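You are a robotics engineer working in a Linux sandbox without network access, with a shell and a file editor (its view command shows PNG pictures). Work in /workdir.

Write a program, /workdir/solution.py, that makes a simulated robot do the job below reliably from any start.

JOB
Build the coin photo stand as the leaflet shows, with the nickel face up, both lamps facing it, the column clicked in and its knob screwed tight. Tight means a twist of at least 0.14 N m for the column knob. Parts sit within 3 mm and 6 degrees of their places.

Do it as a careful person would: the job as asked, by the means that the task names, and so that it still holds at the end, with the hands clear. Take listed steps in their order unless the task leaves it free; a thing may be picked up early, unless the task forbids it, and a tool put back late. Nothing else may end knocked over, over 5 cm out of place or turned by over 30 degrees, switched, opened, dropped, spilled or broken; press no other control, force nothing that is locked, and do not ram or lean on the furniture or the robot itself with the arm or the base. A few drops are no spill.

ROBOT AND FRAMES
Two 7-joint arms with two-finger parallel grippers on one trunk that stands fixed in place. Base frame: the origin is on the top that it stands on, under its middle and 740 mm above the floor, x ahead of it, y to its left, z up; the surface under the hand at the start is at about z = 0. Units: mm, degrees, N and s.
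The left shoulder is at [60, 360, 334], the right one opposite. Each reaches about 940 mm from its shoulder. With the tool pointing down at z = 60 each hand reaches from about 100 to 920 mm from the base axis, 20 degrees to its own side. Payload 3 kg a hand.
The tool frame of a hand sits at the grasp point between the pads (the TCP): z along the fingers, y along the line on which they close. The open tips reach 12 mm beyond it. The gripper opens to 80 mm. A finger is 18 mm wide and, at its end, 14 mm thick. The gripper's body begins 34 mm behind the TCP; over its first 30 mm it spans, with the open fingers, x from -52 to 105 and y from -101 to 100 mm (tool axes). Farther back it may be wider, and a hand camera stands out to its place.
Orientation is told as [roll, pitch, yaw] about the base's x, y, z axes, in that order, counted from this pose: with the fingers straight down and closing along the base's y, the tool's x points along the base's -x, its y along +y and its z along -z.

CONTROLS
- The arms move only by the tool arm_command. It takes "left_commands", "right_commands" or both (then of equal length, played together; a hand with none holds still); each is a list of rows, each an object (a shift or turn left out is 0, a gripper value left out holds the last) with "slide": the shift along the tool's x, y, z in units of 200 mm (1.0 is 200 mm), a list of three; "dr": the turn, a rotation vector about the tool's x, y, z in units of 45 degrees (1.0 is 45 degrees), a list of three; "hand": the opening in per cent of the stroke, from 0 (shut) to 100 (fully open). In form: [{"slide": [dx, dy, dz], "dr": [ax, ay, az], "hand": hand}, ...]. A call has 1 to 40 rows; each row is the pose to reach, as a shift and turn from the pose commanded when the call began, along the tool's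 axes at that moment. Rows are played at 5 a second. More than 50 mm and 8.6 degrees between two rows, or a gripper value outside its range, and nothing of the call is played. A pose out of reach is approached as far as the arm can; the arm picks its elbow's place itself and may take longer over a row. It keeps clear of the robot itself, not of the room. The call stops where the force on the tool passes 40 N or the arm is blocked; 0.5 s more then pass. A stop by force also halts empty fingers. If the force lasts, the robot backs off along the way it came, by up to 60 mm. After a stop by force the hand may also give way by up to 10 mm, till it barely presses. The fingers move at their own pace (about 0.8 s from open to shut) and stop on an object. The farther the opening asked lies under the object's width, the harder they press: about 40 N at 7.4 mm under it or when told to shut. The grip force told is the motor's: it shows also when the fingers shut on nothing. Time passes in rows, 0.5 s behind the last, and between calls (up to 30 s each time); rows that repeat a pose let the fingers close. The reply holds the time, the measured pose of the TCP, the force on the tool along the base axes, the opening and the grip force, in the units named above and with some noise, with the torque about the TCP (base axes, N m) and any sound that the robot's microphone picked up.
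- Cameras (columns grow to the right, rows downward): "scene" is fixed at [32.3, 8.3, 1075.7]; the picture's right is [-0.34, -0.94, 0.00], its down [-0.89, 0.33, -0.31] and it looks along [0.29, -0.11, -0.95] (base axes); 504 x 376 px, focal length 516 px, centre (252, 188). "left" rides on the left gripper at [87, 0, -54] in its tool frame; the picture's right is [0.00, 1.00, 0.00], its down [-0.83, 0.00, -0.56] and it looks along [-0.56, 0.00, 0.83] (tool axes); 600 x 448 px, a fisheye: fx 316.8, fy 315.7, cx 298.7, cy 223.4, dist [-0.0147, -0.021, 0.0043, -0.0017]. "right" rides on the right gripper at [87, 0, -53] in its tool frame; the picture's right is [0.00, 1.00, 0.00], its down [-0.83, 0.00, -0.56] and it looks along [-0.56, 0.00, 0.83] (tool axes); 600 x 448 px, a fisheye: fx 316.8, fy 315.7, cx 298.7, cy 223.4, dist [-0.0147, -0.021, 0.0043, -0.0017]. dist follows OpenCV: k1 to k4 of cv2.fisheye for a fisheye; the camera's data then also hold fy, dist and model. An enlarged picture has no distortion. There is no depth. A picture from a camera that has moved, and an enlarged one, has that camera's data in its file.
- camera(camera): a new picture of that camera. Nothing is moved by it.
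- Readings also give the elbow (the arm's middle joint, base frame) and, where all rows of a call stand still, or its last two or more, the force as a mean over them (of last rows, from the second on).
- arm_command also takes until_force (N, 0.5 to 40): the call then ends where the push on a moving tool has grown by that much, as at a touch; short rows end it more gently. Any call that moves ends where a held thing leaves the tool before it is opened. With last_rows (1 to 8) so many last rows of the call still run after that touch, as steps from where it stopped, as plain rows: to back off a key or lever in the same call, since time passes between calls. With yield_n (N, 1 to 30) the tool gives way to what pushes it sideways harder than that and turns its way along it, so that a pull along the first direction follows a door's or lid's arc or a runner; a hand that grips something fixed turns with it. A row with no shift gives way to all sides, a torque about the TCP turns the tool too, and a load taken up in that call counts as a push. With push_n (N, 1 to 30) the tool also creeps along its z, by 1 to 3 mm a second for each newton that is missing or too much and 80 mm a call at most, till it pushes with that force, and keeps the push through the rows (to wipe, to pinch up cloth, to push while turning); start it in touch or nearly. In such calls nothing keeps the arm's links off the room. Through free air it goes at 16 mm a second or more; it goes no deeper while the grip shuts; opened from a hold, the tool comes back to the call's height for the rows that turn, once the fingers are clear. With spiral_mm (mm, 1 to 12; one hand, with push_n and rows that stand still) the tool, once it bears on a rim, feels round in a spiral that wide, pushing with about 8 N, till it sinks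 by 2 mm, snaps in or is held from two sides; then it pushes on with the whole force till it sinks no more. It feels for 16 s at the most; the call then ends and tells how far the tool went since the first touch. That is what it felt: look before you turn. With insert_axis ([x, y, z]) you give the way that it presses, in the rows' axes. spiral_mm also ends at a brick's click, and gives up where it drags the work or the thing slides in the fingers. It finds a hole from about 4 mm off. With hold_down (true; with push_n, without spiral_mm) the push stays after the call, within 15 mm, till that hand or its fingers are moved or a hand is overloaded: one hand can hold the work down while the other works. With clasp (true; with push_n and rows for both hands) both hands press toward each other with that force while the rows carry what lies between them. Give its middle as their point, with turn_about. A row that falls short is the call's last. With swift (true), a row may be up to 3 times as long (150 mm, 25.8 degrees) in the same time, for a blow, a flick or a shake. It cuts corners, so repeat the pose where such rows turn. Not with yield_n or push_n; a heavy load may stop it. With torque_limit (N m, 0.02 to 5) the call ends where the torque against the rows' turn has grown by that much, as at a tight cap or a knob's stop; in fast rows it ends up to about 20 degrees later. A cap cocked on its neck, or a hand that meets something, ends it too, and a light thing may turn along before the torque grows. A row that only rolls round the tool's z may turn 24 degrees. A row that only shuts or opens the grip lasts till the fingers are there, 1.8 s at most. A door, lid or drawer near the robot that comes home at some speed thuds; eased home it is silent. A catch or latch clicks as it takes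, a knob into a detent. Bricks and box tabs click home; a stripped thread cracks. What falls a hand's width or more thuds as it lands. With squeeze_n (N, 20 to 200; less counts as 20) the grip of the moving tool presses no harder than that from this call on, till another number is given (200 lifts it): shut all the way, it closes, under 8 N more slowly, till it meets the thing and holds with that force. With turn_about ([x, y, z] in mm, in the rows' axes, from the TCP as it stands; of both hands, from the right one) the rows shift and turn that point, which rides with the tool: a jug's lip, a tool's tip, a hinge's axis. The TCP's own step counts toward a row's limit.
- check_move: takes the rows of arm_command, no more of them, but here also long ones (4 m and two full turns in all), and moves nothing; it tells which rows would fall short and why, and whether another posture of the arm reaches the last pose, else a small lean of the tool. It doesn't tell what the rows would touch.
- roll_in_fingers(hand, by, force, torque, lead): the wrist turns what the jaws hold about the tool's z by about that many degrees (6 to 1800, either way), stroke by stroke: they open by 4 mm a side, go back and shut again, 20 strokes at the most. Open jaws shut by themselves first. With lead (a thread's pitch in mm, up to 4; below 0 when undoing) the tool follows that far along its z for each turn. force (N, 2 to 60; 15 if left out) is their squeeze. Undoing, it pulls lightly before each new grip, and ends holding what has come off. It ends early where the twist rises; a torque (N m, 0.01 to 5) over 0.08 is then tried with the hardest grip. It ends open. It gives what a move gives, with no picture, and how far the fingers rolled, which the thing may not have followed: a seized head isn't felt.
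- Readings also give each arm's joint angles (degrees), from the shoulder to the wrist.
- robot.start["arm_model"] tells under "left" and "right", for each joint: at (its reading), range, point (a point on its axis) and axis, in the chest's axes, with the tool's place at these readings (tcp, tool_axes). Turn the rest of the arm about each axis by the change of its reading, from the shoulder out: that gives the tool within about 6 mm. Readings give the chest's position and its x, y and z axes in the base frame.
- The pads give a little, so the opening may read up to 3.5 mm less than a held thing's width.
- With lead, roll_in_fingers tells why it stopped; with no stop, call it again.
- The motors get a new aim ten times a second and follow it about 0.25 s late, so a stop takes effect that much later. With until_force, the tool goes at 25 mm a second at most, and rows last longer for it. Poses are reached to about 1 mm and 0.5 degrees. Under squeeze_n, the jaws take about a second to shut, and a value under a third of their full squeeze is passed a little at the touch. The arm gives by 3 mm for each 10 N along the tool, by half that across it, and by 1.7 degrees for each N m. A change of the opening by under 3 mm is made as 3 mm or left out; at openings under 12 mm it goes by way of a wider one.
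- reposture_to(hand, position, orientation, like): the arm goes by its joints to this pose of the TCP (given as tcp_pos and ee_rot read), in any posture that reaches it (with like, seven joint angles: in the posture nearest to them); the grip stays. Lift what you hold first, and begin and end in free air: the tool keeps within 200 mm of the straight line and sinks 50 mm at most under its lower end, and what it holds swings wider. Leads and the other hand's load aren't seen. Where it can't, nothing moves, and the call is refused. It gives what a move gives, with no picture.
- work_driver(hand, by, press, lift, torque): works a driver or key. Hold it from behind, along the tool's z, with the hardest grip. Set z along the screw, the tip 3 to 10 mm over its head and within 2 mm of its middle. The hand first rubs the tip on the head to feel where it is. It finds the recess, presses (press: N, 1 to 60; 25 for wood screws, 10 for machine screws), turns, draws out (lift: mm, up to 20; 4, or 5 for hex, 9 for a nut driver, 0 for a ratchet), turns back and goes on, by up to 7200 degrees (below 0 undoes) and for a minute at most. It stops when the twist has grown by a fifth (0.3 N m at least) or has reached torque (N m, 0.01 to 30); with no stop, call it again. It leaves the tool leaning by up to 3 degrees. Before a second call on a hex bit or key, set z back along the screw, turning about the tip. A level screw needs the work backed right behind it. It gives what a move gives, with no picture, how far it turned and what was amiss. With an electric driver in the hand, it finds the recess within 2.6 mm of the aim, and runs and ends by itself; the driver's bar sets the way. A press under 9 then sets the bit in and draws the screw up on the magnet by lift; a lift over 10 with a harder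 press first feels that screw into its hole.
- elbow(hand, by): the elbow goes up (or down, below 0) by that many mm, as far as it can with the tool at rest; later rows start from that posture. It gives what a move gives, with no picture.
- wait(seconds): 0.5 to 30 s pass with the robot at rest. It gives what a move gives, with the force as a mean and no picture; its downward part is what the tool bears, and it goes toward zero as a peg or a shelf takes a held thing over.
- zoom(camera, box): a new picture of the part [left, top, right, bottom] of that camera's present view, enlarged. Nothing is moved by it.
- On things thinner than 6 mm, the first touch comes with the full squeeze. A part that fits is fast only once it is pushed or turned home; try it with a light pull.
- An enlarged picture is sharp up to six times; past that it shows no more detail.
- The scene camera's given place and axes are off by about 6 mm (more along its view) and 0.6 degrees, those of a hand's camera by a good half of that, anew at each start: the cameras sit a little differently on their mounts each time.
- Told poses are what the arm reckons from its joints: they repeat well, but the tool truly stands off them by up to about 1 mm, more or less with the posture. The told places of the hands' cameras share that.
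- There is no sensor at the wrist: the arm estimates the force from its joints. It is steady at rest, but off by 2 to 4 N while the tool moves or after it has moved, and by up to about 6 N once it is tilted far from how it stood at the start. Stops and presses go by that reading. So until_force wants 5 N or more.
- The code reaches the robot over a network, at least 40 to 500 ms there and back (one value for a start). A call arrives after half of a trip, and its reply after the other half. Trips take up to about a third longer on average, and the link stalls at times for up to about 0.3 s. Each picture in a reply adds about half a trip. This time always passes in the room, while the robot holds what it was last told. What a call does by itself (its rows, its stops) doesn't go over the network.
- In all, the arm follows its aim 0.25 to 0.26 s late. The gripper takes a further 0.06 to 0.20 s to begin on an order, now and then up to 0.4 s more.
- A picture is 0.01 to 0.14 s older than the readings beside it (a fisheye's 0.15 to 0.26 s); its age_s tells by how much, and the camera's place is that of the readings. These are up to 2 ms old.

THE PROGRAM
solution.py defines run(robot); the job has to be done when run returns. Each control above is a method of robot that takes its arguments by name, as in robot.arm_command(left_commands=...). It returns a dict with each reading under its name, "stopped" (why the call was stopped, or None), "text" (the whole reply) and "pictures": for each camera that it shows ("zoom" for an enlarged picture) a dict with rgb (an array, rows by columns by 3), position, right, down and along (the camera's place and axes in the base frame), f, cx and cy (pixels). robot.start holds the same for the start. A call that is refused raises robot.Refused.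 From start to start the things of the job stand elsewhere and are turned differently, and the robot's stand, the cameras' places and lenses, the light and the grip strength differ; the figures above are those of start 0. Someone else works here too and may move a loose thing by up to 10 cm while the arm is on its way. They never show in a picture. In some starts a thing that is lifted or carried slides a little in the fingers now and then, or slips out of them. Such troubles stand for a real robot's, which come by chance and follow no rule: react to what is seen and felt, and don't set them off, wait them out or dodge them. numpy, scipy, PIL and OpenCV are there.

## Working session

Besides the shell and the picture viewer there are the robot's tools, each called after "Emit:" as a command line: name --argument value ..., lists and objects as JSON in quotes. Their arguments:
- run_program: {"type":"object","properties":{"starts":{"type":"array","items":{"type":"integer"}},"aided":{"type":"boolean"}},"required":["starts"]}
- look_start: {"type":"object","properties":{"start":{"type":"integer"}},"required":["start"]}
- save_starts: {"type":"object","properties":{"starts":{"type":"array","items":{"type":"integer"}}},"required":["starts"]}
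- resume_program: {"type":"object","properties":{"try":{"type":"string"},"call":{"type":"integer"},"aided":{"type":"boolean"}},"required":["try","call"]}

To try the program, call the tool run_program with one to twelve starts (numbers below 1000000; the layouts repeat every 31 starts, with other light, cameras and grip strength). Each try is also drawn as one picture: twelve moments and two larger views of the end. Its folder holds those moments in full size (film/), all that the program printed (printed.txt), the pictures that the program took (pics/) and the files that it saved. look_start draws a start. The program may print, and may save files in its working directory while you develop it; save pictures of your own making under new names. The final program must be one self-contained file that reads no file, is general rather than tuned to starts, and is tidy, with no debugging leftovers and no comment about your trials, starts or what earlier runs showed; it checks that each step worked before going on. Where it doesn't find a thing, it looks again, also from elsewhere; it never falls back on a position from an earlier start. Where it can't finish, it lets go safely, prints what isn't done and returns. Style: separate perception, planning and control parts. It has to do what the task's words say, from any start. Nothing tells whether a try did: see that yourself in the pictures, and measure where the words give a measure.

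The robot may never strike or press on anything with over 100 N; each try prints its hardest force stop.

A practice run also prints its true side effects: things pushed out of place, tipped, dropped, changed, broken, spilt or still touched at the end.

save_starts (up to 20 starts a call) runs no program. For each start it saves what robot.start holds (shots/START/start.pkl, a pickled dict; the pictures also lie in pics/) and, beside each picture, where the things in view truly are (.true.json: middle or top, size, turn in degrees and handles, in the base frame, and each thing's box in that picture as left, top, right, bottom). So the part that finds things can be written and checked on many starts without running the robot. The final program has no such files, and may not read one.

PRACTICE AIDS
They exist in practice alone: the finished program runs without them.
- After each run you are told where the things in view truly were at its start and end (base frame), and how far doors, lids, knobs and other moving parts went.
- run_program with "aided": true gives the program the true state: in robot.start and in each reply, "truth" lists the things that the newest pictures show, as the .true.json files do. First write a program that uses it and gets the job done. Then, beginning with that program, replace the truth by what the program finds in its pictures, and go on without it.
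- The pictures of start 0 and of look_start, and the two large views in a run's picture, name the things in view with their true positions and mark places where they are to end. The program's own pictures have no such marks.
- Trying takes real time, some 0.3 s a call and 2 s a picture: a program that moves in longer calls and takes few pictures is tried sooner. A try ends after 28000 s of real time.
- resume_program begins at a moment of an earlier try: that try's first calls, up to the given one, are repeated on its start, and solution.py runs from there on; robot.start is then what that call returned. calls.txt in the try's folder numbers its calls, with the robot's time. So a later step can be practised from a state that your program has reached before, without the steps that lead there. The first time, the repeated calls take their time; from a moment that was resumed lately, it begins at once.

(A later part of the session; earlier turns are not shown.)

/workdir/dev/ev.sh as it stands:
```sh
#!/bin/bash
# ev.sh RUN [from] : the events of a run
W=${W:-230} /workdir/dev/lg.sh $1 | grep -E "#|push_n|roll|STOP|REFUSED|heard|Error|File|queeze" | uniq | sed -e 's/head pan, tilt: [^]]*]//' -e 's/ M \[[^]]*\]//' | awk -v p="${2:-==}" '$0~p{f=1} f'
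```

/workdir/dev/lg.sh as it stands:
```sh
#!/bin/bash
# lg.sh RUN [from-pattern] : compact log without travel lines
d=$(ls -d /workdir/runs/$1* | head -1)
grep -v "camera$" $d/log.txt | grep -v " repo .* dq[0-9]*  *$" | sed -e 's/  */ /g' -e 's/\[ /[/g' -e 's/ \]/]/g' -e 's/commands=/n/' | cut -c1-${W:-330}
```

```bash
cd /workdir; grep -l "heard: pop" runs/*/log.txt; W=200 dev/ev.sh 029_start42 "== lamp 0" | head -90
```

```text
runs/016_start3/log.txt
runs/021_start11/log.txt
runs/021_start14/log.txt
runs/021_start5/log.txt
runs/021_start6/log.txt
runs/021_start9/log.txt
runs/023_start14/log.txt
runs/023_start4/log.txt
runs/029_start41/log.txt
 # == lamp 0
187 reposture_to REFUSED it found no way there; nothing moved {'position': [228.0, 326.0, 148.0], 'orientation': [0.0, -12.0, 150.0], 'like': [57.0, 40.0, 21.0, 92.0, -2.0, 47.0, -76.0]}
188 # check every row is in reach
 # inspect 0.81 [-0.6 0.29 -0.08]
 # plan [218.81 331.21 35.93] [0. -0. 1.] right 0.01 2.86 0.03 seat
 # inspect 0.82 [-0.48 0.25 -0.22]
205 t333 arm_ r n4 queeze_n=60 [219. 331.3 56.4] [-0. 0. 165.] w 36.1 g 34.6 F [-0.7 0.6 -0.2] 
 # held 0.82 [-0.5 -0.12 1.02 0.01 -0.87 -0.19]
 # base 0.6 [0.17 0.43 0.06 -0.03 -0. -0.04]
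 # held 0.82 [-0.14 0.1 0.17 -0.05 0.41 -0.05]
 # base 0.59 [-0.08 0.17 -0.11 -0.02 -0. 0.13]
 # miss [-0.17 -0.31 -0.]
221 t354 arm_ r n9 il_force=9 [378.8 -24.6 78.8] [0. 1. -161.] w 36.0 g 34.1 F [-0.5 0.2 0.6] STOP 
 # down [-0.19 0.4 11.54 0.17 0.05 0.14]
223 t358 arm_ r n11 push_n=14.0 [379.4 -24.4 66.7] [0. 1. -161.] w 36.0 g 34.4 F [-4.1 -3.1 10.6] 
 # held 0.74 [-0.01 -0.05 -0.13 0.06 -0.85 0.06]
 # gap [0.25 0.82 -0.61 0.82 0.09 0.08]
 # seated 0.76 [0.35 0.55 -0.72 0.23 0.12 0.28]
 # == lamp 0
 # inspect 0.0 [0. 0. 0.]
 # SETBACK the lamp is not where it was
 # == lamp 1
 # found lamp 0.43 [565.32 -215.25 22.02] [0.17 -0.97 -0.16]
 # inspect -0.03 [0. 0. -0.]
 # SETBACK the lamp is not where it was
 # == lamp 2
 # found lamp 0.51 [391.68 358.53 17.15] [-0.12 0.99 0.01]
 # inspect 0.82 [0.26 -0.05 0.65]
 # plan [392. 358.53 17.58] [-0.12 0.99 0.] left 29.99 18.46 60.02 seat
 # inspect 0.87 [1.01 0.27 0.22]
325 t538 arm_ l n4 queeze_n=60 [389. 386.8 29.8] [0. -30. -83.] w 16.1 g 34.9 F [0.9 -1.8 2.4] 
 # held 0.79 [-0.2 0.4 0.11 0.37 -3.48 0.43]
 # base 0.72 [0.25 -0.94 0.48 0.02 -0. 0.06]
 # held 0.75 [-0.25 0.11 0.55 0.06 -0.16 0.06]
 # base 0.73 [-0.17 -0.1 -0.04 0. -0. -0.01]
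 # miss [-0.12 -0.81 -0.]
342 t561 arm_ l n9 il_force=9 [257.7 -80.7 86.3] [2. 64. -69.] w 16.1 g 35.4 F [0. -2.2 0.8] STOP 
 # down [0.05 -0.72 11.11 0.08 0.18 -0.04]
344 t565 arm_ l n11 push_n=14.0 [257.5 -81.6 85.4] [2. 64. -69.] w 16.1 g 34.5 F [-0.2 -5.6 14.] 
 # held 0.82 [2.04 0. -1.84 0.06 0.14 0.03]
 # gap [2.02 -0.62 12.81 -0.06 0.42 0.08]
349 t585 arm_ l n8 push_n=14.0 piral_mm=3 [260.7 -83.9 82.3] [-0. 65. -71.] w 16.1 g 35.0 F [-0.1 -2.9 6.4] the left tool went since the first touch: [3.3, -2.3, -3.1]
 # held 0.81 [1.92 -0.14 -1.34 0.51 -0.04 -0.04]
 # gap [4.52 0.05 12.35 -1.17 1.46 1.15]
 # held 0.78 [-0.88 0.09 0.72 0.15 -0.45 -0.08]
 # base 0.72 [-0.02 0.08 0.01 0. 0. -0.04]
 # held 0.66 [-4.66 0.63 2.53 0.09 -0.59 -0.24]
 # base 0.72 [-0.05 0. 0.08 -0. 0. -0.05]
 # miss [-0.75 -0.88 -0.]
365 t602 arm_ l n9 il_force=9 [257. -79.6 83.7] [2. 64. -70.] w 16.1 g 35.4 F [-0.2 -2. 2.2] STOP 
 # down [0.14 0.32 6.95 0.07 0.02 0.03]
367 t606 arm_ l n10 push_n=14.0 [257.3 -81.1 82.8] [2. 65. -70.] w 16.1 g 34.8 F [1. -5.1 12.1] 
 # held 0.72 [3.54 0.26 -1.87 0.03 -0.05 0.17]
 # gap [1.88 0.07 9.94 -0.14 -0.03 -0.02]
372 t612 arm_ l n11 push_n=30 [259.1 -86.5 78.7] [2. 64. -70.] w 16.1 g 35.0 F [4.8 -13.7 27.4] 
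 # held 0.78 [0.18 -0.3 -1.45 0.12 0.3 -0.04]
 # gap [8.86 -0.46 6.42 -0.11 -0.13 0.22]
377 t618 arm_ l n10 push_n=14.0 [258.5 -84.7 78.6] [2. 64. -70.] w 16.1 g 34.6 F [3.1 -11.6 14.1] 
 # held 0.76 [0.74 0.1 -0.3 0.12 -0.2 -0.03]
 # gap [7.15 -0.42 7.34 -0.22 -0.53 0.31]
382 t624 arm_ l n10 push_n=30 [259. -86.8 76.2] [2. 64. -70.] w 16.1 g 35.1 F [5.3 -14.2 27.7] 
 # held 0.74 [-0.19 0.1 -1.17 -0.13 -0.61 -0.13]
 # gap [11.18 -0.3 4.92 0.02 -0.94 0.26]
387 t630 arm_ l n9 push_n=14.0 [258.6 -85.4 76.2] [2. 64. -70.] w 16.1 g 35.1 F [3.7 -12.1 13.9] 
 # held 0.76 [0.88 -0.04 -0.51 0.12 0.23 0.07]
 # gap [9.55 -0.44 6.22 -0.13 -1. 0.33]
392 t636 arm_ l n10 push_n=30 [259.4 -87. 74.] [2. 64. -70.] w 16.1 g 35.0 F [3.5 -15.4 28.4] 
 # held 0.74 [0.09 0.63 -1.06 -0.09 -0.55 0.26]
 # gap [12.99 0.02 3.82 -0.39 -1.35 0.12]
397 t642 arm_ l n9 push_n=14.0 [258.6 -85.7 73.6] [2. 64. -70.] w 16.1 g 35.1 F [3.7 -12.7 13.9] 
 # held 0.75 [0.26 -0.05 -0.19 0.03 -0.07 0.06]
 # gap [11.56 -0.24 4.49 -0.41 -1.72 0.13]
402 t648 arm_ l n9 push_n=30 [259.5 -87.4 71.1] [2. 64. -70.] w 16.1 g 35.3 F [4.4 -15. 26.5] 
 # held 0.71 [-0.33 0.26 -1.02 0.01 -0.77 0.14]
 # gap [15.23 0.1 1.6 -0.61 -2.19 0.16]
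407 t653 arm_ l n8 push_n=14.0 [257.8 -82.3 70.] [2. 65. -70.] w 16.1 g 34.6 F [1.9 -4.9 13.8] 
 # held 0.75 [-0.03 -0.02 -0.53 -0.08 0.02 0.06]
 # gap [9.38 0.22 0.98 -0.51 -1.37 -0.1]
 # seated 0.22 [0.04 -0.3 -7.86 -0.65 0.03 1.63]
 # seated 0.21 [0.73 0.12 -1.43 -0.01 -0.79 -0.28]
 # seated 0.24 [1.22 1.62 -2.23 1.43 -1.4 -2.07]
 # SETBACK the lamp is not where it was
 # == column 0
 # seated 0.31 [1.35 -1.73 0. -1.97 -2.22 1.22]
 # SETBACK a part can't be found
 # == lamp 3
 # found lamp 0.47 [260.53 -85.06 41.32] [0.33 -0.94 0.01]
 # inspect 0.8 [-0.71 -1.2 -0.72]
 # inspect 0.52 [1.6 0.68 -1.22]
 # plan [261.11 -85.14 41.94] [0.33 -0.94 0.] left 44.99 11.84 45.0 [549.9 240.17 0.]
```

```bash
cd /workdir; W=200 dev/ev.sh 029_start35 "== lamp 0" | head -130
```

```text
 # == lamp 0
 # inspect 0.63 [0.78 -0.03 -0.14]
 # plan [339.17 257.47 7.84] [0.64 0.77 -0.] left 45.0 13.5 45.0 [569.9 119.83 0.]
 # inspect 0.7 [-0.26 -0.02 -0.06]
201 t308 arm_ l n4 queeze_n=60 [358.8 281.4 16.7] [0. 45. 50.] w 35.1 g 36.8 F [-0.6 0.7 -0.5] 
 # held 0.52 [5.63 -1.09 -2.59 -1.25 -7.78 0.69]
 # miss [-0.54 -0.43 -0.]
211 t323 arm_ l n6 il_force=9 [572.9 121.9 67.7] [-2. -37. -119.] w 35.1 g 36.6 F [-0.6 3.2 -1.2] STOP 
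 # down [0.5 0.21 -0.51 0.22 -0.19 -0.12]
 # == lamp 1
 # inspect 0.3 [-5.2 0.43 -0.03]
 # SETBACK the lamp is not where it was
 # == lamp 2
 # found lamp 0.77 [552.17 95.07 7.51] [-0.49 -0.87 0.02]
 # inspect 0.7 [0.14 -0.79 -0.87]
 # plan [426.89 147.23 44.01] [0. 0. 1.] left 0.02 0.88 0.04 seat
 # inspect 0.71 [0.17 -0.73 -0.84]
243 t369 arm_ l n4 queeze_n=60 [427.1 146.9 64.5] [-0. -0. -86.] w 36.3 g 36.9 F [-0.6 -0.1 -0.9] 
 # held 0.59 [0.3 -0.31 -0.13 0.4 -1. -0.26]
 # base 0.76 [-0.23 0.12 0.06 0.02 -0.04 -0.02]
 # held 0.61 [0.22 0.53 0.28 0.2 0.11 -0.16]
 # base 0.8 [0.07 0.23 -0.18 0. 0.01 0.11]
 # miss [0.27 -0.42 -0.]
260 t390 arm_ l n3 il_force=11 [336.8 -204.6 66.3] [1. 1. -95.] w 35.9 g 37.0 F [0.5 1.8 0.8] STOP 
 # down [0.16 -0.59 -0.53 -0.03 -0.24 -0.08]
 # seated 0.6 [-0.2 -1.07 -0.81 -0.85 0.12 0.08]
 # == lamp 0
 # inspect 0.67 [0.68 0.14 0.48]
 # plan [552.52 95.24 8.06] [-0.49 -0.87 -0.] left 14.99 4.91 15.0 [518.58 137.58 8.]
 # inspect 0.71 [-0.33 -0.72 -0.28]
281 t422 arm_ l n4 queeze_n=60 [554.5 97.6 17.1] [-0. -15. -119.] w 35.1 g 36.2 F [-0.8 1.2 -1.4] 
 # held 0.63 [-3.35 0.94 2.45 -0.14 -1.06 0.19]
 # miss [-0.54 -0. -0.]
291 t437 arm_ l n6 il_force=9 [544. 122.5 17.3] [-0. -14. -29.] w 35.1 g 37.1 F [0.8 0.8 -0.6] STOP 
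 # down [0.07 -1.77 0.54 -0.36 0.12 0.18]
 # == lamp 1
 # inspect 0.63 [-3.12 2.21 -0.27]
 # plan [546.91 122.27 7.94] [0.88 -0.48 -0.] left 0.01 12.86 0.0 [532. 88.82 8.]
 # inspect 0.74 [-0.35 -1.22 0.37]
310 t470 arm_ l n4 queeze_n=60 [564.6 111.9 13.1] [-0. -0. 151.] w 35.5 g 37.0 F [-1.6 1. 1.1] 
 # held 0.63 [-0.54 0.32 0.06 0.19 0.54 -0.14]
 # miss [-0.14 0.49 -0.]
322 t486 arm_ l n7 il_force=9 [560.8 138.8 13.] [0. -1. -120.] w 35.5 g 36.5 F [0.5 0.7 -0.4] STOP 
 # down [-0.34 -0.42 0.07 -0.08 0.27 -0.]
 # == lamp 2
 # inspect 0.61 [-0.49 0.44 -0.27]
 # plan [549.51 120.44 7.93] [0.5 0.86 0.] left 45.0 13.35 45.0 [549.83 119.9 0.]
 # inspect 0.7 [-0.08 0.28 -0.11]
342 t519 arm_ l n4 queeze_n=60 [565. 147.1 17.6] [-0. 45. 60.] w 35.1 g 36.5 F [0.5 0.5 -2.2] 
 # held 0.55 [12.07 -0.63 -5.54 -1.04 -14.48 -0.]
 # miss [0.02 0.55 -0.]
352 t535 arm_ l n7 il_force=9 [547.8 117.6 67.5] [-1. -30. -150.] w 35.1 g 36.3 F [0.9 1.8 0.3] STOP 
 # down [0.35 0.13 -0.58 0.12 0.17 0.04]
 # == lamp 3
 # inspect 0.36 [-0.54 3.46 -0.]
 # plan [549.21 123.45 35.99] [-0. 0. 1.] left 0.01 0.77 0.03 seat
 # inspect 0.24 [-2.7 3.38 0.03]
 # SETBACK the lamp is not where it was
 # == lamp 4
 # found lamp 0.67 [529.36 101.84 8.27] [-0.79 -0.62 0.01]
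 # inspect 0.68 [0.02 -0.47 -0.27]
 # plan [529.37 101.68 8.21] [-0.79 -0.62 -0.] left 29.99 6.38 30.0 [585.65 184.99 8.]
 # inspect 0.69 [0.56 0.18 -0.39]
397 t612 arm_ l n4 queeze_n=60 [534.2 104.5 18.3] [0. 30. 38.] w 35.1 g 36.6 F [0.2 1.5 -0.3] 
 # held 0.66 [-1.65 -0.72 0.71 -0.41 1.68 -0.21]
 # miss [0.29 0.02 -0.]
406 t623 arm_ l n7 il_force=9 [555.3 180.7 18.2] [0. 29. 8.] w 35.1 g 36.6 F [-1.5 1.8 0.2] STOP 
 # down [-0.29 -1.61 -0.32 -0.18 0.02 -0.02]
 # == lamp 5
 # inspect 0.6 [0.04 0.79 -0.23]
 # plan [550.04 180.79 7.97] [-0.99 -0.14 0.] left 14.99 14.51 75.0 [549.9 119.83 0.]
 # inspect 0.72 [-0.07 0.32 -0.23]
422 t650 arm_ l n4 queeze_n=60 [525.3 177.6 21.1] [0. -15. 8.] w 35.1 g 37.3 F [-1.5 0.1 0.9] 
 # held 0.67 [-2.46 -0.21 1.04 -0.44 -0.19 -0.34]
 # miss [-0.04 0.06 -0.]
434 t665 arm_ l n7 il_force=9 [557. 132.3 60.] [-2. 75. 59.] w 35.1 g 36.6 F [-0.5 0.8 -1.6] STOP 
 # down [-0.07 0.3 -3.62 -0.05 0.15 0.11]
 # == lamp 6
 # inspect 0.72 [1.22 0.34 -0.24]
 # plan [551.22 120.34 35.76] [0. 0. 1.] left 0.02 0.77 0.03 seat
 # inspect 0.85 [-0.42 0.55 0.08]
454 t695 arm_ l n4 queeze_n=60 [551.2 120.4 56.9] [0. -0. 60.] w 35.9 g 36.4 F [-2. 0.4 -0.3] 
 # held 0.8 [-0.45 -0.12 0.56 -0.03 -0.02 -0.02]
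 # base 0.75 [-0.4 -0.21 -0.15 -0.03 -0.01 0.06]
 # held 0.82 [-0.03 0.31 -0.28 0.06 -0.03 -0.02]
 # base 0.75 [0.22 0.06 -0.09 -0.02 0. -0.07]
 # miss [-0.29 -0.04 -0.]
472 t718 arm_ l n3 il_force=11 [348.2 -71.9 67.] [0. -0. -95.] w 35.9 g 36.7 F [0.2 1.6 -0.5] STOP 
 # down [-0.54 0.61 0.15 0.03 -0.02 0.07]
 # seated 0.82 [0.17 0.34 -0.56 0.35 -0.12 0.2]
 # == column 0
 # inspect 0.77 [0.3 0.29 0.06]
 # plan [405.46 -354.31 79.38] [0. -0. 1.] left 0.03 2.66 0.01 seat
 # inspect 0.85 [0.3 -0.01 0.04]
492 t742 arm_ l n4 queeze_n=70 [405.8 -354.7 123.9] [-0. 0. -90.] w 20.3 g 36.9 F [-0.9 0.4 -0.3] 
 # held 0.67 [-1.16 0.74 1.12 0.36 -0.08 0.07]
 # base 0.66 [-0.38 0.1 0.61 0.07 -0.02 -0.06]
 # held 0.66 [-0.77 -0.04 0.17 0.09 0.36 -0.]
 # base 0.68 [-0.05 -0.28 0.07 0.01 -0. 0.02]
 # miss [0.87 -0.05 -0.]
508 t763 arm_ l n8 il_force=11 [418.5 -144.4 123.4] [0. -0. -5.] w 19.9 g 36.4 F [-1. -0.3 0.] STOP 
 # down [0.78 -0.58 -0.4 -0.06 0.15 -0.29]
510 t767 arm_ l n8 push_n=30 [419.3 -144. 121.8] [0. -0. -5.] w 19.9 g 36.9 F [-6.9 13. 31.] heard: snap
 # == spacer 0
 # inspect 0.85 [0.28 -0.48 0.07]
 # plan [264.36 -315.64 45.46] [0. 0. 1.] left 0.0 3.86 0.07 seat
 # inspect 0.85 [-0.58 -0.47 -0.27]
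527 t790 arm_ l n4 queeze_n=40.0 [263.8 -316.3 85.3] [0. 0. -174.] w 31.2 g 36.9 F [-0.6 0.7 -0.9] 
 # held 0.78 [-1.81 0.9 1.02 0.23 0.42 -0.02]
 # base 0.66 [0.06 0.69 -0.08 -0.08 0.05 0.02]
 # held 0.78 [0.14 -0.03 -0.11 -0.02 0.05 0.01]
 # base 0.64 [0.12 -0.21 0.11 -0.01 -0.01 -0.06]
 # miss [-0.46 0.07 -0.]
542 t807 arm_ l n9 il_force=9 [420.6 -144. 210.5] [0. -0. 175.] w 31.2 g 36.9 F [-2.6 0.4 0.8] STOP 
 # down [0.18 0.96 91.8 0.21 0.08 0.07]
544 t816 arm_ l n38 push_n=14.0 [420. -143.4 130.5] [0. -0. 175.] w 31.2 g 36.5 F [-5.5 2.4 1.6] 
 # held 0.76 [-0.21 0.09 0.23 -0.03 -0.23 -0.05]
 # gap [1.42 0.44 11.47 0.13 -0.15 0.02]
549 t822 arm_ l n11 push_n=14.0 [420. -144.1 117.5] [0. -0. 175.] w 31.2 g 36.9 F [-8.3 2.3 15.1] 
 # held 0.73 [-0.05 0.05 -0.03 0.03 -0.15 -0.09]
 # gap [1.34 0.89 -1.41 -0.1 -0.11 0.21]
 # seated 0.73 [0.66 0.47 -0.79 -0.22 0.02 0.09]
 # == camera arm 0
 # inspect 0.86 [-0.96 -0.33 -0.46]
 # inspect 0.83 [-0.65 -1.07 -1.34]
 # plan [205.18 -335.08 15.25] [-0.24 -0.01 0.97] left 44.69 18.63 45.0 [550. 120. 20.]
 # inspect 0.82 [-0.43 0.51 -0.53]
579 t869 arm_ l n4 queeze_n=40.0 [200.2 -275.7 22.1] [-9. 44. 80.] w 45.2 g 37.0 F [-1.5 0.1 0.3] 
 # held 0.29 [2.27 -0.77 -2.29 1.22 -2. -0.27]
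 # miss [-0.23 -0.43 -0.]
```

```bash
cd /workdir; cat src/e_track.py; cat dev/vw.py; for r in 016_start3 021_start11 021_start14 021_start5 021_start6 021_start9 023_start14 023_start4; do echo $r; grep -E "==|heard: pop" runs/$r/log.txt | grep -B1 -m1 pop | cut -c1-150; done
```

```text
# ======================================================================================
# Perception: measuring things from near
# ======================================================================================


def same_poses(thing):
    """The poses that all describe a thing as it lies."""
    ends = [thing.pose]
    if thing.kind.reversible:
        ends.append(thing.pose @ about(thing.shape.centre, turn(Y, 180)))
    return [end @ twin for end in ends for twin in thing.kind.twins]


def settled(thing):
    """The nearest pose in which a thing rests flat on the table or on a board."""
    kind = thing.kind
    place, rest = min(itertools.product(same_poses(thing), kind.rests + kind.rare_rests),
                      key=lambda pair: angle_between(pair[0][2, :3], pair[1][2, :3]))
    rotation = align(place[:3, :3] @ rest[2, :3], Z) @ pose(rotation=place[:3, :3])
    flat = min((resting(kind, rotation, thing.centre, floor) for floor in (0, BOARD_TOP)),
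               key=lambda flat: abs(transform(flat, kind.shape.centre)[2] - thing.centre[2]))
    return flat @ inverse(place) @ thing.pose


def is_flat(thing, lean=9):
    flat = thing.at(settled(thing))
    return angle_between(flat.pose[2, :3], thing.pose[2, :3]) < lean and abs(flat.centre[2] - thing.centre[2]) < 5


def unroll(thing):
    """Turns a round thing about its axis till its x lies level."""
    if thing.kind.round and abs(thing.pose[2, 2]) < 0.999:
        thing.pose = thing.pose @ turn(Z, np.degrees(np.arctan2(-thing.pose[2, 0], thing.pose[2, 1] + 1e-9)))


def sunk(thing, blockers):
    """How deep a thing's model reaches into the table or into the body of another thing."""
    corners = transform(thing.pose, thing.shape.vertices)
    gaps = [body.shape.solids[0].distance(transform(inverse(body.pose), corners)) for body in blockers]
    return -np.min([corners[:, 2], *gaps])


def unlikely(thing, blockers):
    """How much it counts against a pose that the thing sinks into others or leans on nothing."""
    skin = transform(thing.pose, thing.shape.skin[0])
    afloat = 0 if is_flat(thing) else min([12] + [body.distance(skin).min() for body in blockers])
    return 0.04 * max(1, sunk(thing, blockers)) + 0.015 * max(0, afloat - 3)


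def leaning_fits(thing, views, blockers):
    """Fits of a thing that start from leaning it in all directions, each with its support."""
    flat = thing.at(settled(thing))
    for lean, heading in itertools.product((13, 27), range(0, 360, 60)):
        trial = thing.at(about(flat.centre, turn(turn(Z, heading)[:3, 0], lean)) @ flat.pose)
        trial.pose = pose(thing.centre - trial.centre) @ trial.pose
        yield fit_pose(trial, views, (4, 2.5, 1.5, 1, 0.6), trial.pose, (6, 6, 6, 8, 8, 8), blockers) - 0.03, trial


def measure(thing, views, blockers):
    """Refines a loose thing's pose; returns the share of its edges that the views support."""
    free = thing.at(thing.pose)
    tried = [(fit_pose(free, views, (1.8, 1, 0.6), thing.pose, (3, 3, 2, 4, 4, 8), blockers), free)]
    for flat in map(settled, filter(is_flat, (thing, free))):
        level = thing.at(flat)
        support = fit_pose(level, views, (3, 1.8, 1, 0.6), flat, (20, 20, 0.2, 0.05, 0.05, 20), blockers)
        tried.append((support + 0.05, level))
    if ranked(tried)[0][0] < 0.65:
        tried += leaning_fits(thing, views[:4], blockers)
    support, best = max(tried, key=lambda entry: entry[0] - unlikely(entry[1], blockers))
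    thing.pose = best.pose
    return support


def panel_evidence(lamp, views, blockers):
    """Above zero if a lamp's bright panel is where its model has it, below if it is on the other side."""
    face = np.array([(x, 8.6, z) for x in spread(-12, 12, 6) for z in spread(30, 64, 6)])
    evidence = 0.0
    for side, place in ((1, lamp.pose), (-1, lamp.pose @ turn(Z, 180))):
        points = transform(place, face)
        for view in views:
            seen = view.visible(points, blockers)
            facing = unit(view.pose[:3, 3] - points.mean(0)) @ place[:3, 1]
            if view.distortion is not None and facing > 0.15 and seen.any():
                colours = view.sample(view.colours, view.project(points[seen])).mean(0)
                evidence += side * facing * seen.mean() * (1 - 2 * colours[[BLACK, FELT, PLUM]].sum())
    return evidence


def circle_shown(view, face, radius):
    """Above zero if a view shows a circle of this radius in the middle of a face, else below."""
    points, tangents = Prism(radius, None, 0, 0).outline(1)
    offsets = np.array([[(x, y, 0)] for x in spread(-4, 4, 0.5) for y in spread(-4, 4, 0.5)])
    ways = view.project(transform(face, points + 0.1 * tangents)) - view.project(transform(face, points))
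    pixels = view.project(transform(face, points + offsets))
    return view.sample(view.edge_map(8), pixels, headings_of(ways)).mean(1).max() - 0.58


def coin_shown(view, face, radius):
    """Above zero if the disc in the middle of a face shines like the coin, below if it is its black backing."""
    circles = (transform(face, Prism(radius + more, None, 0, 0).outline(1)[0]) for more in (-4, 2))
    disc, rim = (np.median(view.sample(view.rgb, view.project(circle)).mean(1)) + 1e-3 for circle in circles)
    return np.log(disc / rim / 0.28)


def mark_evidence(part, views, blockers):
    """Above zero if a round part's marked face is where its model has it, below if it is the other one."""
    (radius, marked), shown = part.kind.mark, coin_shown if part.kind is CAPSULE else circle_shown
    evidence = 0.0
    for view in views:
        to_eye = view.pose[:3, 3] - part.centre
        facing, pixels_per_mm = unit(to_eye) @ part.pose[:3, 2], view.focal[0] / length(to_eye)
        face = part.pose @ shift(z=part.shape.high[2] * (facing > 0))
        mark = transform(face, Prism(radius, None, 0, 0).outline(1)[0])
        if pixels_per_mm > 4 and abs(facing) > 0.45 and view.visible(mark, blockers).mean() > 0.9:
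            evidence += marked * facing * shown(view, face, radius)
    return evidence


def orient(part, views, blockers):
    """Turns a part's model round if its faces show that it lies the other way."""
    if part.kind is LAMP and panel_evidence(part, views, blockers) < 0:
        part.pose = part.pose @ turn(Z, 180)
    if part.kind.mark and mark_evidence(part, views, blockers) < 0:
        note("turned over", part.kind.name)
        part.pose = part.pose @ about(part.shape.centre, ON_HEAD)


def measure_held(part, tool, views, blockers):
    """Refines the pose of a part in the fingers, where it may have slid; returns its support."""
    axes, expected, tried = tool[:3, :3], part.pose, []
    for slid, tipped in ((0, 0), (4, 0), (9, 0), (15, 0), (2, 8), (2, -8), (3, 18), (3, -18)):
        trial = part.at(pose(-slid * way_out(tool)) @ about(tool[:3, 3], turn(axes[:, 1], tipped)) @ expected)
        support = fit_pose(trial, views, (2, 1.2, 0.7, 0.45), trial.pose, (2, 1, 2, 0.7, 3, 0.7), blockers, axes)
        edges = sum(len(view.edge_points(trial, blockers)[0]) for view in views)
        tried.append((np.sqrt(edges) * (support - 0.35 - 0.04 * bool(tried)), support, trial.pose))
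    _, support, part.pose = ranked(tried)[0]
    return support


def measure_base(base, views, blockers):
    """Refines the pose of the base, which stands flat on the table; returns its support."""
    level = pose(base.pose[:3, 3] * (1, 1, 0), (align(base.pose[:3, 2], Z) @ base.pose)[:3, :3])
    tried = []
    for widths in ((3, 1.8, 1, 0.5), (12, 8, 5, 3, 1.8, 1, 0.5)):
        trial = base.at(base.pose)
        support = fit_pose(trial, views, widths, level, (widths[0], widths[0], 0.3, 0.08, 0.08, 3), blockers)
        tried.append((support - 0.08 * bool(tried), trial.pose))
    support, base.pose = ranked(tried)[0]
    return support


def find_at_seat(kind, goal, views, blockers):
    """The part that the views show in a seat or on the way down to it, or None."""
    tried = []
    for height in np.linspace(0, kind.entry, 3 + kind.entry // 20):
        trial = Thing(kind, shift(z=height) @ goal)
        support = fit_pose(trial, views, (3, 1.8, 1, 0.5), trial.pose, (0.4, 0.4, 4, 1, 1, 2), blockers)
        tried.append((support - 0.04 * bool(tried), trial))
    support, part = ranked(tried)[0]
    note("seated", support, pose_to_twist(inverse(goal) @ part.pose))
    orient(part, views, blockers)
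    return part if support > 0.5 and part.pose[2, 3] > goal[2, 3] - 4 else None


def is_home(part, goal):
    """Whether a part is at its goal, all the way down and turned the right way."""
    off = pose_to_twist(inverse(goal) @ part.pose)
    return length(off[:2]) < 3 and off[2] < 3 and length(off[3:]) < 6


def support_in_place(thing, views, blockers):
    """The share of a thing's edges that the views support at the place where it is taken to be."""
    return fit_pose(thing.at(thing.pose), views, (3, 1.8, 1), thing.pose, (2, 2, 1, 1, 1, 2), blockers)


def has_left(thing, views, blockers):
    """Whether the views that show a thing's place well agree that it isn't there."""
    views = [view for view in views if length(view.pose[:3, 3] - thing.centre) < 420
             and len(view.edge_points(thing, blockers)[0]) > 0.6 * len(thing.edges(view.pose[:3, 3])[0])]
    return bool(views) and all(support_in_place(thing, [view], blockers) < 0.3 for view in views)
from common import *
K={k.name:k for k in NAMES.values()}
def rundir(r): return glob.glob(f'/workdir/runs/{r}*')[0] if '_' not in r else f'/workdir/runs/{r}'
def load(r): return pickle.load(open(rundir(r)+'/pics.pkl','rb'))
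def toolof(d): return pose(d['tcp_pos'],Rotation.from_euler('xyz',d['ee_rot'],degrees=True).as_matrix())@DOWN
def view_of(e):
    n,h,name,q,d,things,E,truth=e; T=toolof(d)
    v=View({**q,'rgb':cv2.imdecode(q['rgb'],-1)},E,[Body(fingers(d['gripper_width']),T),Body(PALM,T)]); v.tool=T; v.n=n; v.hand=h
    return v,[Thing(K[k],p) for k,p,s in things]
if __name__=='__main__':
    P={e[0]:e for e in load(sys.argv[1])}; ims=[]; raw='raw' in sys.argv
    for n in [int(a) for a in sys.argv[2:] if a.isdigit()]:
        v,th=view_of(P[n]); im=v.rgb.copy() if raw else draw(v,th,th)
        if im.shape[0]!=600: im=np.pad(im,((0,600-im.shape[0]),(0,0),(0,0)))
        cv2.putText(im,str(n),(5,20),0,.7,(255,255,0),2); ims.append(im)
    sheet(ims,min(3,len(ims)),(600,600) if len(ims)<4 else (500,500),'m.png')
def world_at_end(r):
    th,wall,post=pickle.load(open(rundir(r)+'/world.pkl','rb')); w=World(); w.unexplored=[]; w.wall=wall; w.postures=post
    for k,p,s in th:
        t=Thing(K[k],p); t.seat=None if s is None else min(t.kind.seats,key=lambda x:np.abs(x-s).sum()); w.things.append(t)
    return w
016_start3
   # == macro camera 5
899 t1499 repo r  [ 300.3 -165.3  177.7] [-9. 71. -5.] w 38.9 g 32.9 F [-1.4 -0.6 10.9] M [ 0.06 -0.22 -0.03] dq4 STOP heard: pop stops so far: 1, the
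021_start11
   # == column 1
340 t429 arm_ l commands=13 [ 342.6 -118.8  184.7] [ -0.   0. -71.] w 20.0 g 31.9 F [ 1.2 -1.6  0. ] M [0.1  0.07 0.12]   heard: pop
021_start14
   # == column 1
353 t473 arm_ l commands=13 [317.9  31.5 183. ] [  -0.    1. -178.] w 19.9 g 38.9 F [-1.1  1.4 -0.5] M [-0.1  -0.05 -0.21]   heard: pop
021_start5
   # == column 1
501 t736 arm_ r commands=13 [430.6  42.7 186.4] [-0. -0. -2.] w 20.0 g 31.9 F [-1.7 -0.1 -1.2] M [ 0.05 -0.36  0.07]   heard: pop
021_start6
   # == column 1
407 t579 arm_ l commands=13 [ 286.3 -203.5  186.8] [   0.    0. -110.] w 20.1 g 34.5 F [-2.1  0.7 -1.3] M [ 0.   -0.23 -0.08]   heard: pop
021_start9
   # == column 1
449 t670 arm_ l commands=14 [305.   65.4 186.7] [   0.    0. -107.] w 20.0 g 36.7 F [-0.6  0.8 -1.7] M [-0.14  0.05  0.11]   heard: pop
023_start14
   # == macro camera 0
490 t809 arm_ r commands=11 il_force=11 [397.5  44.4 155.4] [-0. 78. 76.] w 38.5 g 39.2 F [-0.1  0.   0.4] M [ 0.28  0.06 -0.11]  STOP heard: pop
023_start4
   # == macro camera 0
535 t1043 arm_ r commands=11 il_force=11 [ 344.  -136.3  153. ] [-0. 15. -5.] w 40.0 g 43.2 F [ 1.8 -0.7  0.4] M [-0.04  0.03  0.12]  STOP heard: pop
```

```bash
cd /workdir; cat src/c_view.py
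```

```text
# ======================================================================================
# Perception: pictures and edges
# ======================================================================================

# For each colour, against the table's wood: mean and spread of log(R/G), log(B/G), log brightness.
PALETTE = np.array([
    [(0.00, 0.01, -0.10), (0.06, 0.09, 0.40)], [(-0.42, 0.20, -0.70), (0.06, 0.06, 0.35)],
    [(-0.14, 0.20, -1.10), (0.09, 0.13, 0.38)], [(-0.20, 0.36, -0.05), (0.04, 0.05, 0.22)],
    [(-0.17, 0.25, 0.35), (0.06, 0.07, 0.25)], [(0.58, 0.18, -0.35), (0.20, 0.12, 0.45)],
    [(0.24, 0.35, -0.80), (0.12, 0.07, 0.30)], [(-0.45, 0.62, -0.50), (0.16, 0.15, 0.45)]], np.float32)
HEADINGS = 8


def as_bytes(shares):
    return np.rint(255 * shares).astype(np.uint8)


class View:
    """A picture from a hand camera, with the means to project into it and measure its edges."""

    def __init__(self, picture, mount_error, hand_bodies=()):
        self.rgb, self.mount_error = picture["rgb"], mount_error
        axes = np.array([picture["right"], picture["down"], picture["along"]]).T
        self.told = pose(picture["position"], Rotation.from_matrix(axes).as_matrix())
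        self.focal = np.array([picture["f"], picture.get("fy", picture["f"])])
        self.middle = np.array([picture["cx"], picture["cy"]]) - 0.5
        self.distortion = picture.get("dist")
        self.size = np.array(self.rgb.shape[1::-1])
        self.pyramid = [cv2.GaussianBlur(np.log(self.rgb.astype(np.float32) + 14), (0, 0), 0.6)]
        for _ in range(4):
            self.pyramid.append(cv2.pyrDown(self.pyramid[-1]))
        self.edge_maps = {}
        rows, columns = np.indices(self.rgb.shape[:2])
        self.clear = as_bytes(~self.covered(hand_bodies))
        self.clear[:3] = self.clear[-3:] = self.clear[:, :3] = self.clear[:, -3:] = 0
        if self.distortion is not None:
            self.clear[np.hypot(columns - self.middle[0], rows - self.middle[1]) > 0.97 * self.focal[0]] = 0

    @property
    def pose(self):
        return self.told @ self.mount_error

    def covered(self, bodies):
        """The pixels that show any of these bodies."""
        mask = np.zeros((*self.rgb.shape[:2], 1), np.uint8)
        for body in bodies:
            for solid in body.shape.solids:
                pixels = self.project(transform(body.pose, solid.rims()))
                cv2.fillConvexPoly(mask, cv2.convexHull(np.clip(pixels, -9e3, 9e3).astype(np.int32)), 1)
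        return mask > 0

    @cached_property
    def colours(self):
        """For each pixel, how likely each colour is."""
        logs = np.log(cv2.GaussianBlur(self.rgb.astype(np.float32), (0, 0), 0.7) + 8)
        red, green, blue = np.moveaxis(logs, 2, 0)
        features = np.stack([red - green, blue - green, logs.mean(2)], 2)
        wooden = (abs(red - green - 0.3) < 0.19) & (abs(green - blue - 0.55) < 0.25) & (green > 4)
        features -= np.median(features[wooden], 0) if wooden.any() else 0
        misses = np.dstack([length((features - mean) / deviation) for mean, deviation in PALETTE])
        odds = (1 + misses ** 2 / 8) ** -6 / np.sqrt(PALETTE[:, 1].prod(1))
        return as_bytes(odds / odds.sum(2, keepdims=True))

    def edge_map(self, reach):
        """For each pixel and heading, how well an edge shows within `reach` pixels."""
        if reach not in self.edge_maps:
            image = cv2.GaussianBlur(self.pyramid[0], (0, 0), 0.3 + reach / 5)
            dx, dy = (cv2.Sobel(image, -1, *order, scale=(1 + reach / 4) / 8) for order in ((1, 0), (0, 1)))
            angles = np.arange(HEADINGS, dtype=np.float32) * np.pi / HEADINGS
            slopes = np.stack([((np.cos(a) * dy - np.sin(a) * dx) ** 2).sum(2) for a in angles], 2)
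            strongest = slopes.max(2, keepdims=True)
            shown = (slopes / (strongest + 1e-9)) ** 3 * strongest / (strongest + 0.07 ** 2)
            shown = cv2.dilate(shown, cv2.getStructuringElement(cv2.MORPH_ELLIPSE, (reach | 1,) * 2))
            self.edge_maps[reach] = as_bytes(cv2.GaussianBlur(shown, (0, 0), reach / 3))
        return self.edge_maps[reach]

    def sample(self, layers, pixels, layer=slice(None)):
        """The values, from 0 to 1, that layers of bytes hold at some pixels."""
        columns, rows = (np.minimum(np.maximum(pixels[..., axis] + 0.5, 0), self.size[axis] - 1).astype(int)
                         for axis in (0, 1))
        return layers[rows, columns, layer] / np.float32(255)

    def project(self, points):
        camera = self.pose
        local = (points - camera[:3, 3]) @ camera[:3, :3]
        radius = np.hypot(local[..., 0], local[..., 1]) + 1e-9
        angle = np.arctan2(radius, local[..., 2])
        if self.distortion is None:
            stretch = np.tan(np.minimum(angle, 1.5))
        else:
            square, (k1, k2, k3, k4) = np.minimum(angle, 1.2) ** 2, self.distortion
            stretch = angle * (1 + square * (k1 + square * (k2 + square * (k3 + square * k4))))
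        return self.middle + self.focal * local[..., :2] * (stretch / radius)[..., None]

    def visible(self, points, blockers=()):
        """Which points are in the picture and hidden neither by the hand nor by the blockers."""
        seen, eye = self.sample(self.clear, self.project(points), 0) > 0, self.pose[:3, 3]
        ways = unit(points - eye)
        for body in blockers:
            to_body = body.centre - eye
            near = seen & ((ways @ to_body) ** 2 > to_body @ to_body - body.shape.radius ** 2)
            if near.any():
                seen[near] = ~body.hides(points[near], eye)
        return seen

    def edge_points(self, body, blockers=()):
        """A body's visible edge points and their directions, in the body's own frame."""
        points, tangents = body.edges(self.pose[:3, 3])
        seen = self.visible(transform(body.pose, points), blockers)
        return points[seen], tangents[seen]

    def find_edges(self, points, tangents, width):
        """Looks across each expected edge for a real one within about `width` mm.

        Returns the direction of the search, the distance found along it, how well an edge
        shows there (0 to 1) and the size of a pixel in mm.
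        """
        across = unit(cross(points - self.pose[:3, 3], tangents))
        pixels = self.project(points)
        along = unit(self.project(points + 0.1 * tangents) - pixels)
        normal = along[:, ::-1] * (1, -1)
        scale = np.sum((self.project(points + 0.1 * across) - pixels) * normal, axis=1) / 0.1
        normal, scale = normal * np.sign(scale)[:, None], np.abs(scale) + 1e-6
        width_px = max(width * np.median(scale), 0.8)
        step = max(0.8, width_px / 4)
        level = min(int(np.log2(step / 0.8)), len(self.pyramid) - 1)
        steps = np.arange(-int(2.5 * width_px / step) - 2, int(2.5 * width_px / step) + 3) * step
        profile = 0
        for slide in np.arange(-2, 3) * 1.3 * step:
            grid = (pixels + slide * along)[:, None] + steps[:, None] * normal[:, None]
            profile = profile + cv2.remap(self.pyramid[level], (grid / 2 ** level).astype(np.float32),
                                          None, cv2.INTER_LINEAR, borderMode=cv2.BORDER_REPLICATE)
        slope = length(profile[:, 2:] - profile[:, :-2]) / 5
        before, peak, after = slope[:, :-2], slope[:, 1:-1], slope[:, 2:]
        is_peak = (peak > before) & (peak >= after)
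        bend = np.where(is_peak, before - 2 * peak + after, -1)
        where = steps[2:-2] + is_peak * step * (before - after) / (2 * bend)
        weights = is_peak * peak ** 2 / (peak ** 2 + 0.12 ** 2) * np.exp(-(where / width_px) ** 2 / 2)
        offsets = (weights ** 2 * where).sum(1) / ((weights ** 2).sum(1) + 1e-9) / scale
        return across, offsets, weights.max(1), 1 / scale


def edge_equations(view, body, edges, width, frame):
    """The normal equations for the twist, in `frame`, that brings a body onto a view's edges."""
    points, tangents = transform(body.pose, edges[0]), edges[1] @ body.pose[:3, :3].T
    if len(points) == 0:
        return np.zeros((0, 6)), np.zeros(0), np.zeros(0), np.zeros(0)
    across, offsets, strength, pixel = view.find_edges(points, tangents, width)
    across = across @ frame[:3, :3]
    lever = np.radians(cross(transform(inverse(frame), points), across))
    weights = strength / (0.3 ** 2 + (0.6 * pixel) ** 2 + (0.5 * width) ** 2) / 4
    return np.hstack([across, lever]), offsets, weights, strength


def fit_pose(body, views, widths, prior, spreads, blockers=(), axes=np.eye(3)):
    """Moves a body till its edges meet those in the views; returns the share that they support.

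    `prior` is the expected pose and `spreads` how far it may be off, along and about `axes`.
    """
    stiffness = np.diag(1 / np.square(spreads))
    if body.kind.round:
        stiffness[3:, 3:] += 100 * np.outer(prior[:3, 2] @ axes, prior[:3, 2] @ axes)
    strengths = [np.zeros(0)]
    for width in widths:
        edges = [view.edge_points(body, blockers) for view in views]
        for _ in range(3):
            frame = pose(body.centre, axes)
            back = pose_to_twist(inverse(frame) @ prior @ inverse(body.pose) @ frame)
            matrix, vector, strengths = stiffness.copy(), stiffness @ back, [np.zeros(0)]
            for view, seen in zip(views, edges):
                rows, offsets, weights, strength = edge_equations(view, body, seen, width, frame)
                matrix += rows.T @ (rows * weights[:, None])
                vector += rows.T @ (offsets * weights)
                strengths.append(strength)
            twist = np.linalg.solve(matrix, vector)
            body.pose = frame @ twist_to_pose(twist) @ inverse(frame) @ body.pose
            if np.abs(twist).max() < 0.04 * width:
                break
    strengths = np.concatenate(strengths)
    return strengths.sum() / (len(strengths) + 10)


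def calibrate(base, views, widths, blockers=()):
    """Finds how the cameras sit on their mounts, and the base's pose, from views of the base."""
    errors = list({id(view.mount_error): view.mount_error for view in views}.values())
    spreads = np.concatenate([(50, 50, 0.3, 0.05, 0.05, 20), *[(3, 3, 6, 0.4, 0.4, 0.4)] * len(errors)])
    stiffness = 1 / np.square(spreads)
    for width in np.repeat(widths, 2):
        frame = pose(base.centre)
        level = pose(base.pose[:3, 3] * (1, 1, 0), (align(base.pose[:3, 2], Z) @ base.pose)[:3, :3])
        back = [pose_to_twist(inverse(frame) @ level @ inverse(base.pose) @ frame)]
        back += [-pose_to_twist(error) for error in errors]
        matrix, vector = np.diag(stiffness), stiffness * np.concatenate(back)
        for view in views:
            edges = view.edge_points(base, blockers)
            rows, offsets, weights, _ = edge_equations(view, base, edges, width, frame)
            own = -edge_equations(view, base, edges, width, view.pose)[0]
            rows = np.hstack([rows, *(own * (error is view.mount_error) for error in errors)])
            matrix += rows.T @ (rows * weights[:, None])
            vector += rows.T @ (offsets * weights)
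        first, *others = np.linalg.solve(matrix, vector).reshape(-1, 6)
        base.pose = frame @ twist_to_pose(first) @ inverse(frame) @ base.pose
        for error, twist in zip(errors, others):
            error[:] = error @ twist_to_pose(twist)
```

```bash
cd /workdir/dev; export OMP_NUM_THREADS=1; grep -nE "^(20[2-9]|34[3-9]|350) " ../runs/029_start35/log.txt | cut -c1-150; python vw.py 029_start35 207 208 209 348 349 350
```

```text
189:202 t310 arm_ l commands=6 [358.7 281.5  47.6] [ 0. 45. 50.] w 35.1 g 37.0 F [ 0.9  1.7 -2.6] M [-0.23  0.17 -0.04]   
190:203 t311 arm_ l commands=2 [358.4 281.6  77.2] [ 0. 45. 50.] w 35.1 g 37.1 F [ 2.2  1.8 -3.6] M [-0.13  0.38 -0.13]   
191:204 t314 repo l  [478.3 216.5  82.8] [-44.   0. -35.] q [-4,22,11,132,41,57,-60] w 35.1 g 37.3 F [-0.5  2.3 -1. ] M [-0.15  0.07  0.02] dq1  
192:205 t317 repo l  [575.2 128.   95. ] [  -0.  -45. -120.] q [2,33,12,112,43,59,-138] w 35.1 g 36.9 F [-0.6  1.2  0. ] M [ 0.    0.07 -0.08] dq1  
193:207 camera
324:343 t521 arm_ l commands=7 [564.8 147.   47.6] [ 0. 45. 60.] w 35.1 g 37.0 F [-0.7  0.9 -2.3] M [-0.19  0.13  0.04]   
325:344 t522 arm_ l commands=2 [564.9 147.3  77.7] [ 0. 45. 60.] w 35.1 g 36.8 F [-0.3  2.  -1.3] M [-0.15  0.01 -0.02]   
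326:345 t525 repo l  [562.1 130.1  87.3] [-45.  -1. -45.] q [2,36,12,108,33,67,-54] w 35.1 g 36.6 F [ 0.5  1.3 -2.3] M [-0.09  0.28  0.08] dq0  
327:346 t528 repo l  [558.8 124.7  95.4] [  -1.  -45. -150.] q [6,39,11,100,25,76,-147] w 35.1 g 36.8 F [ 0.9  2.  -2.7] M [-0.2   0.4  -0.06] dq1  
328:348 camera
```

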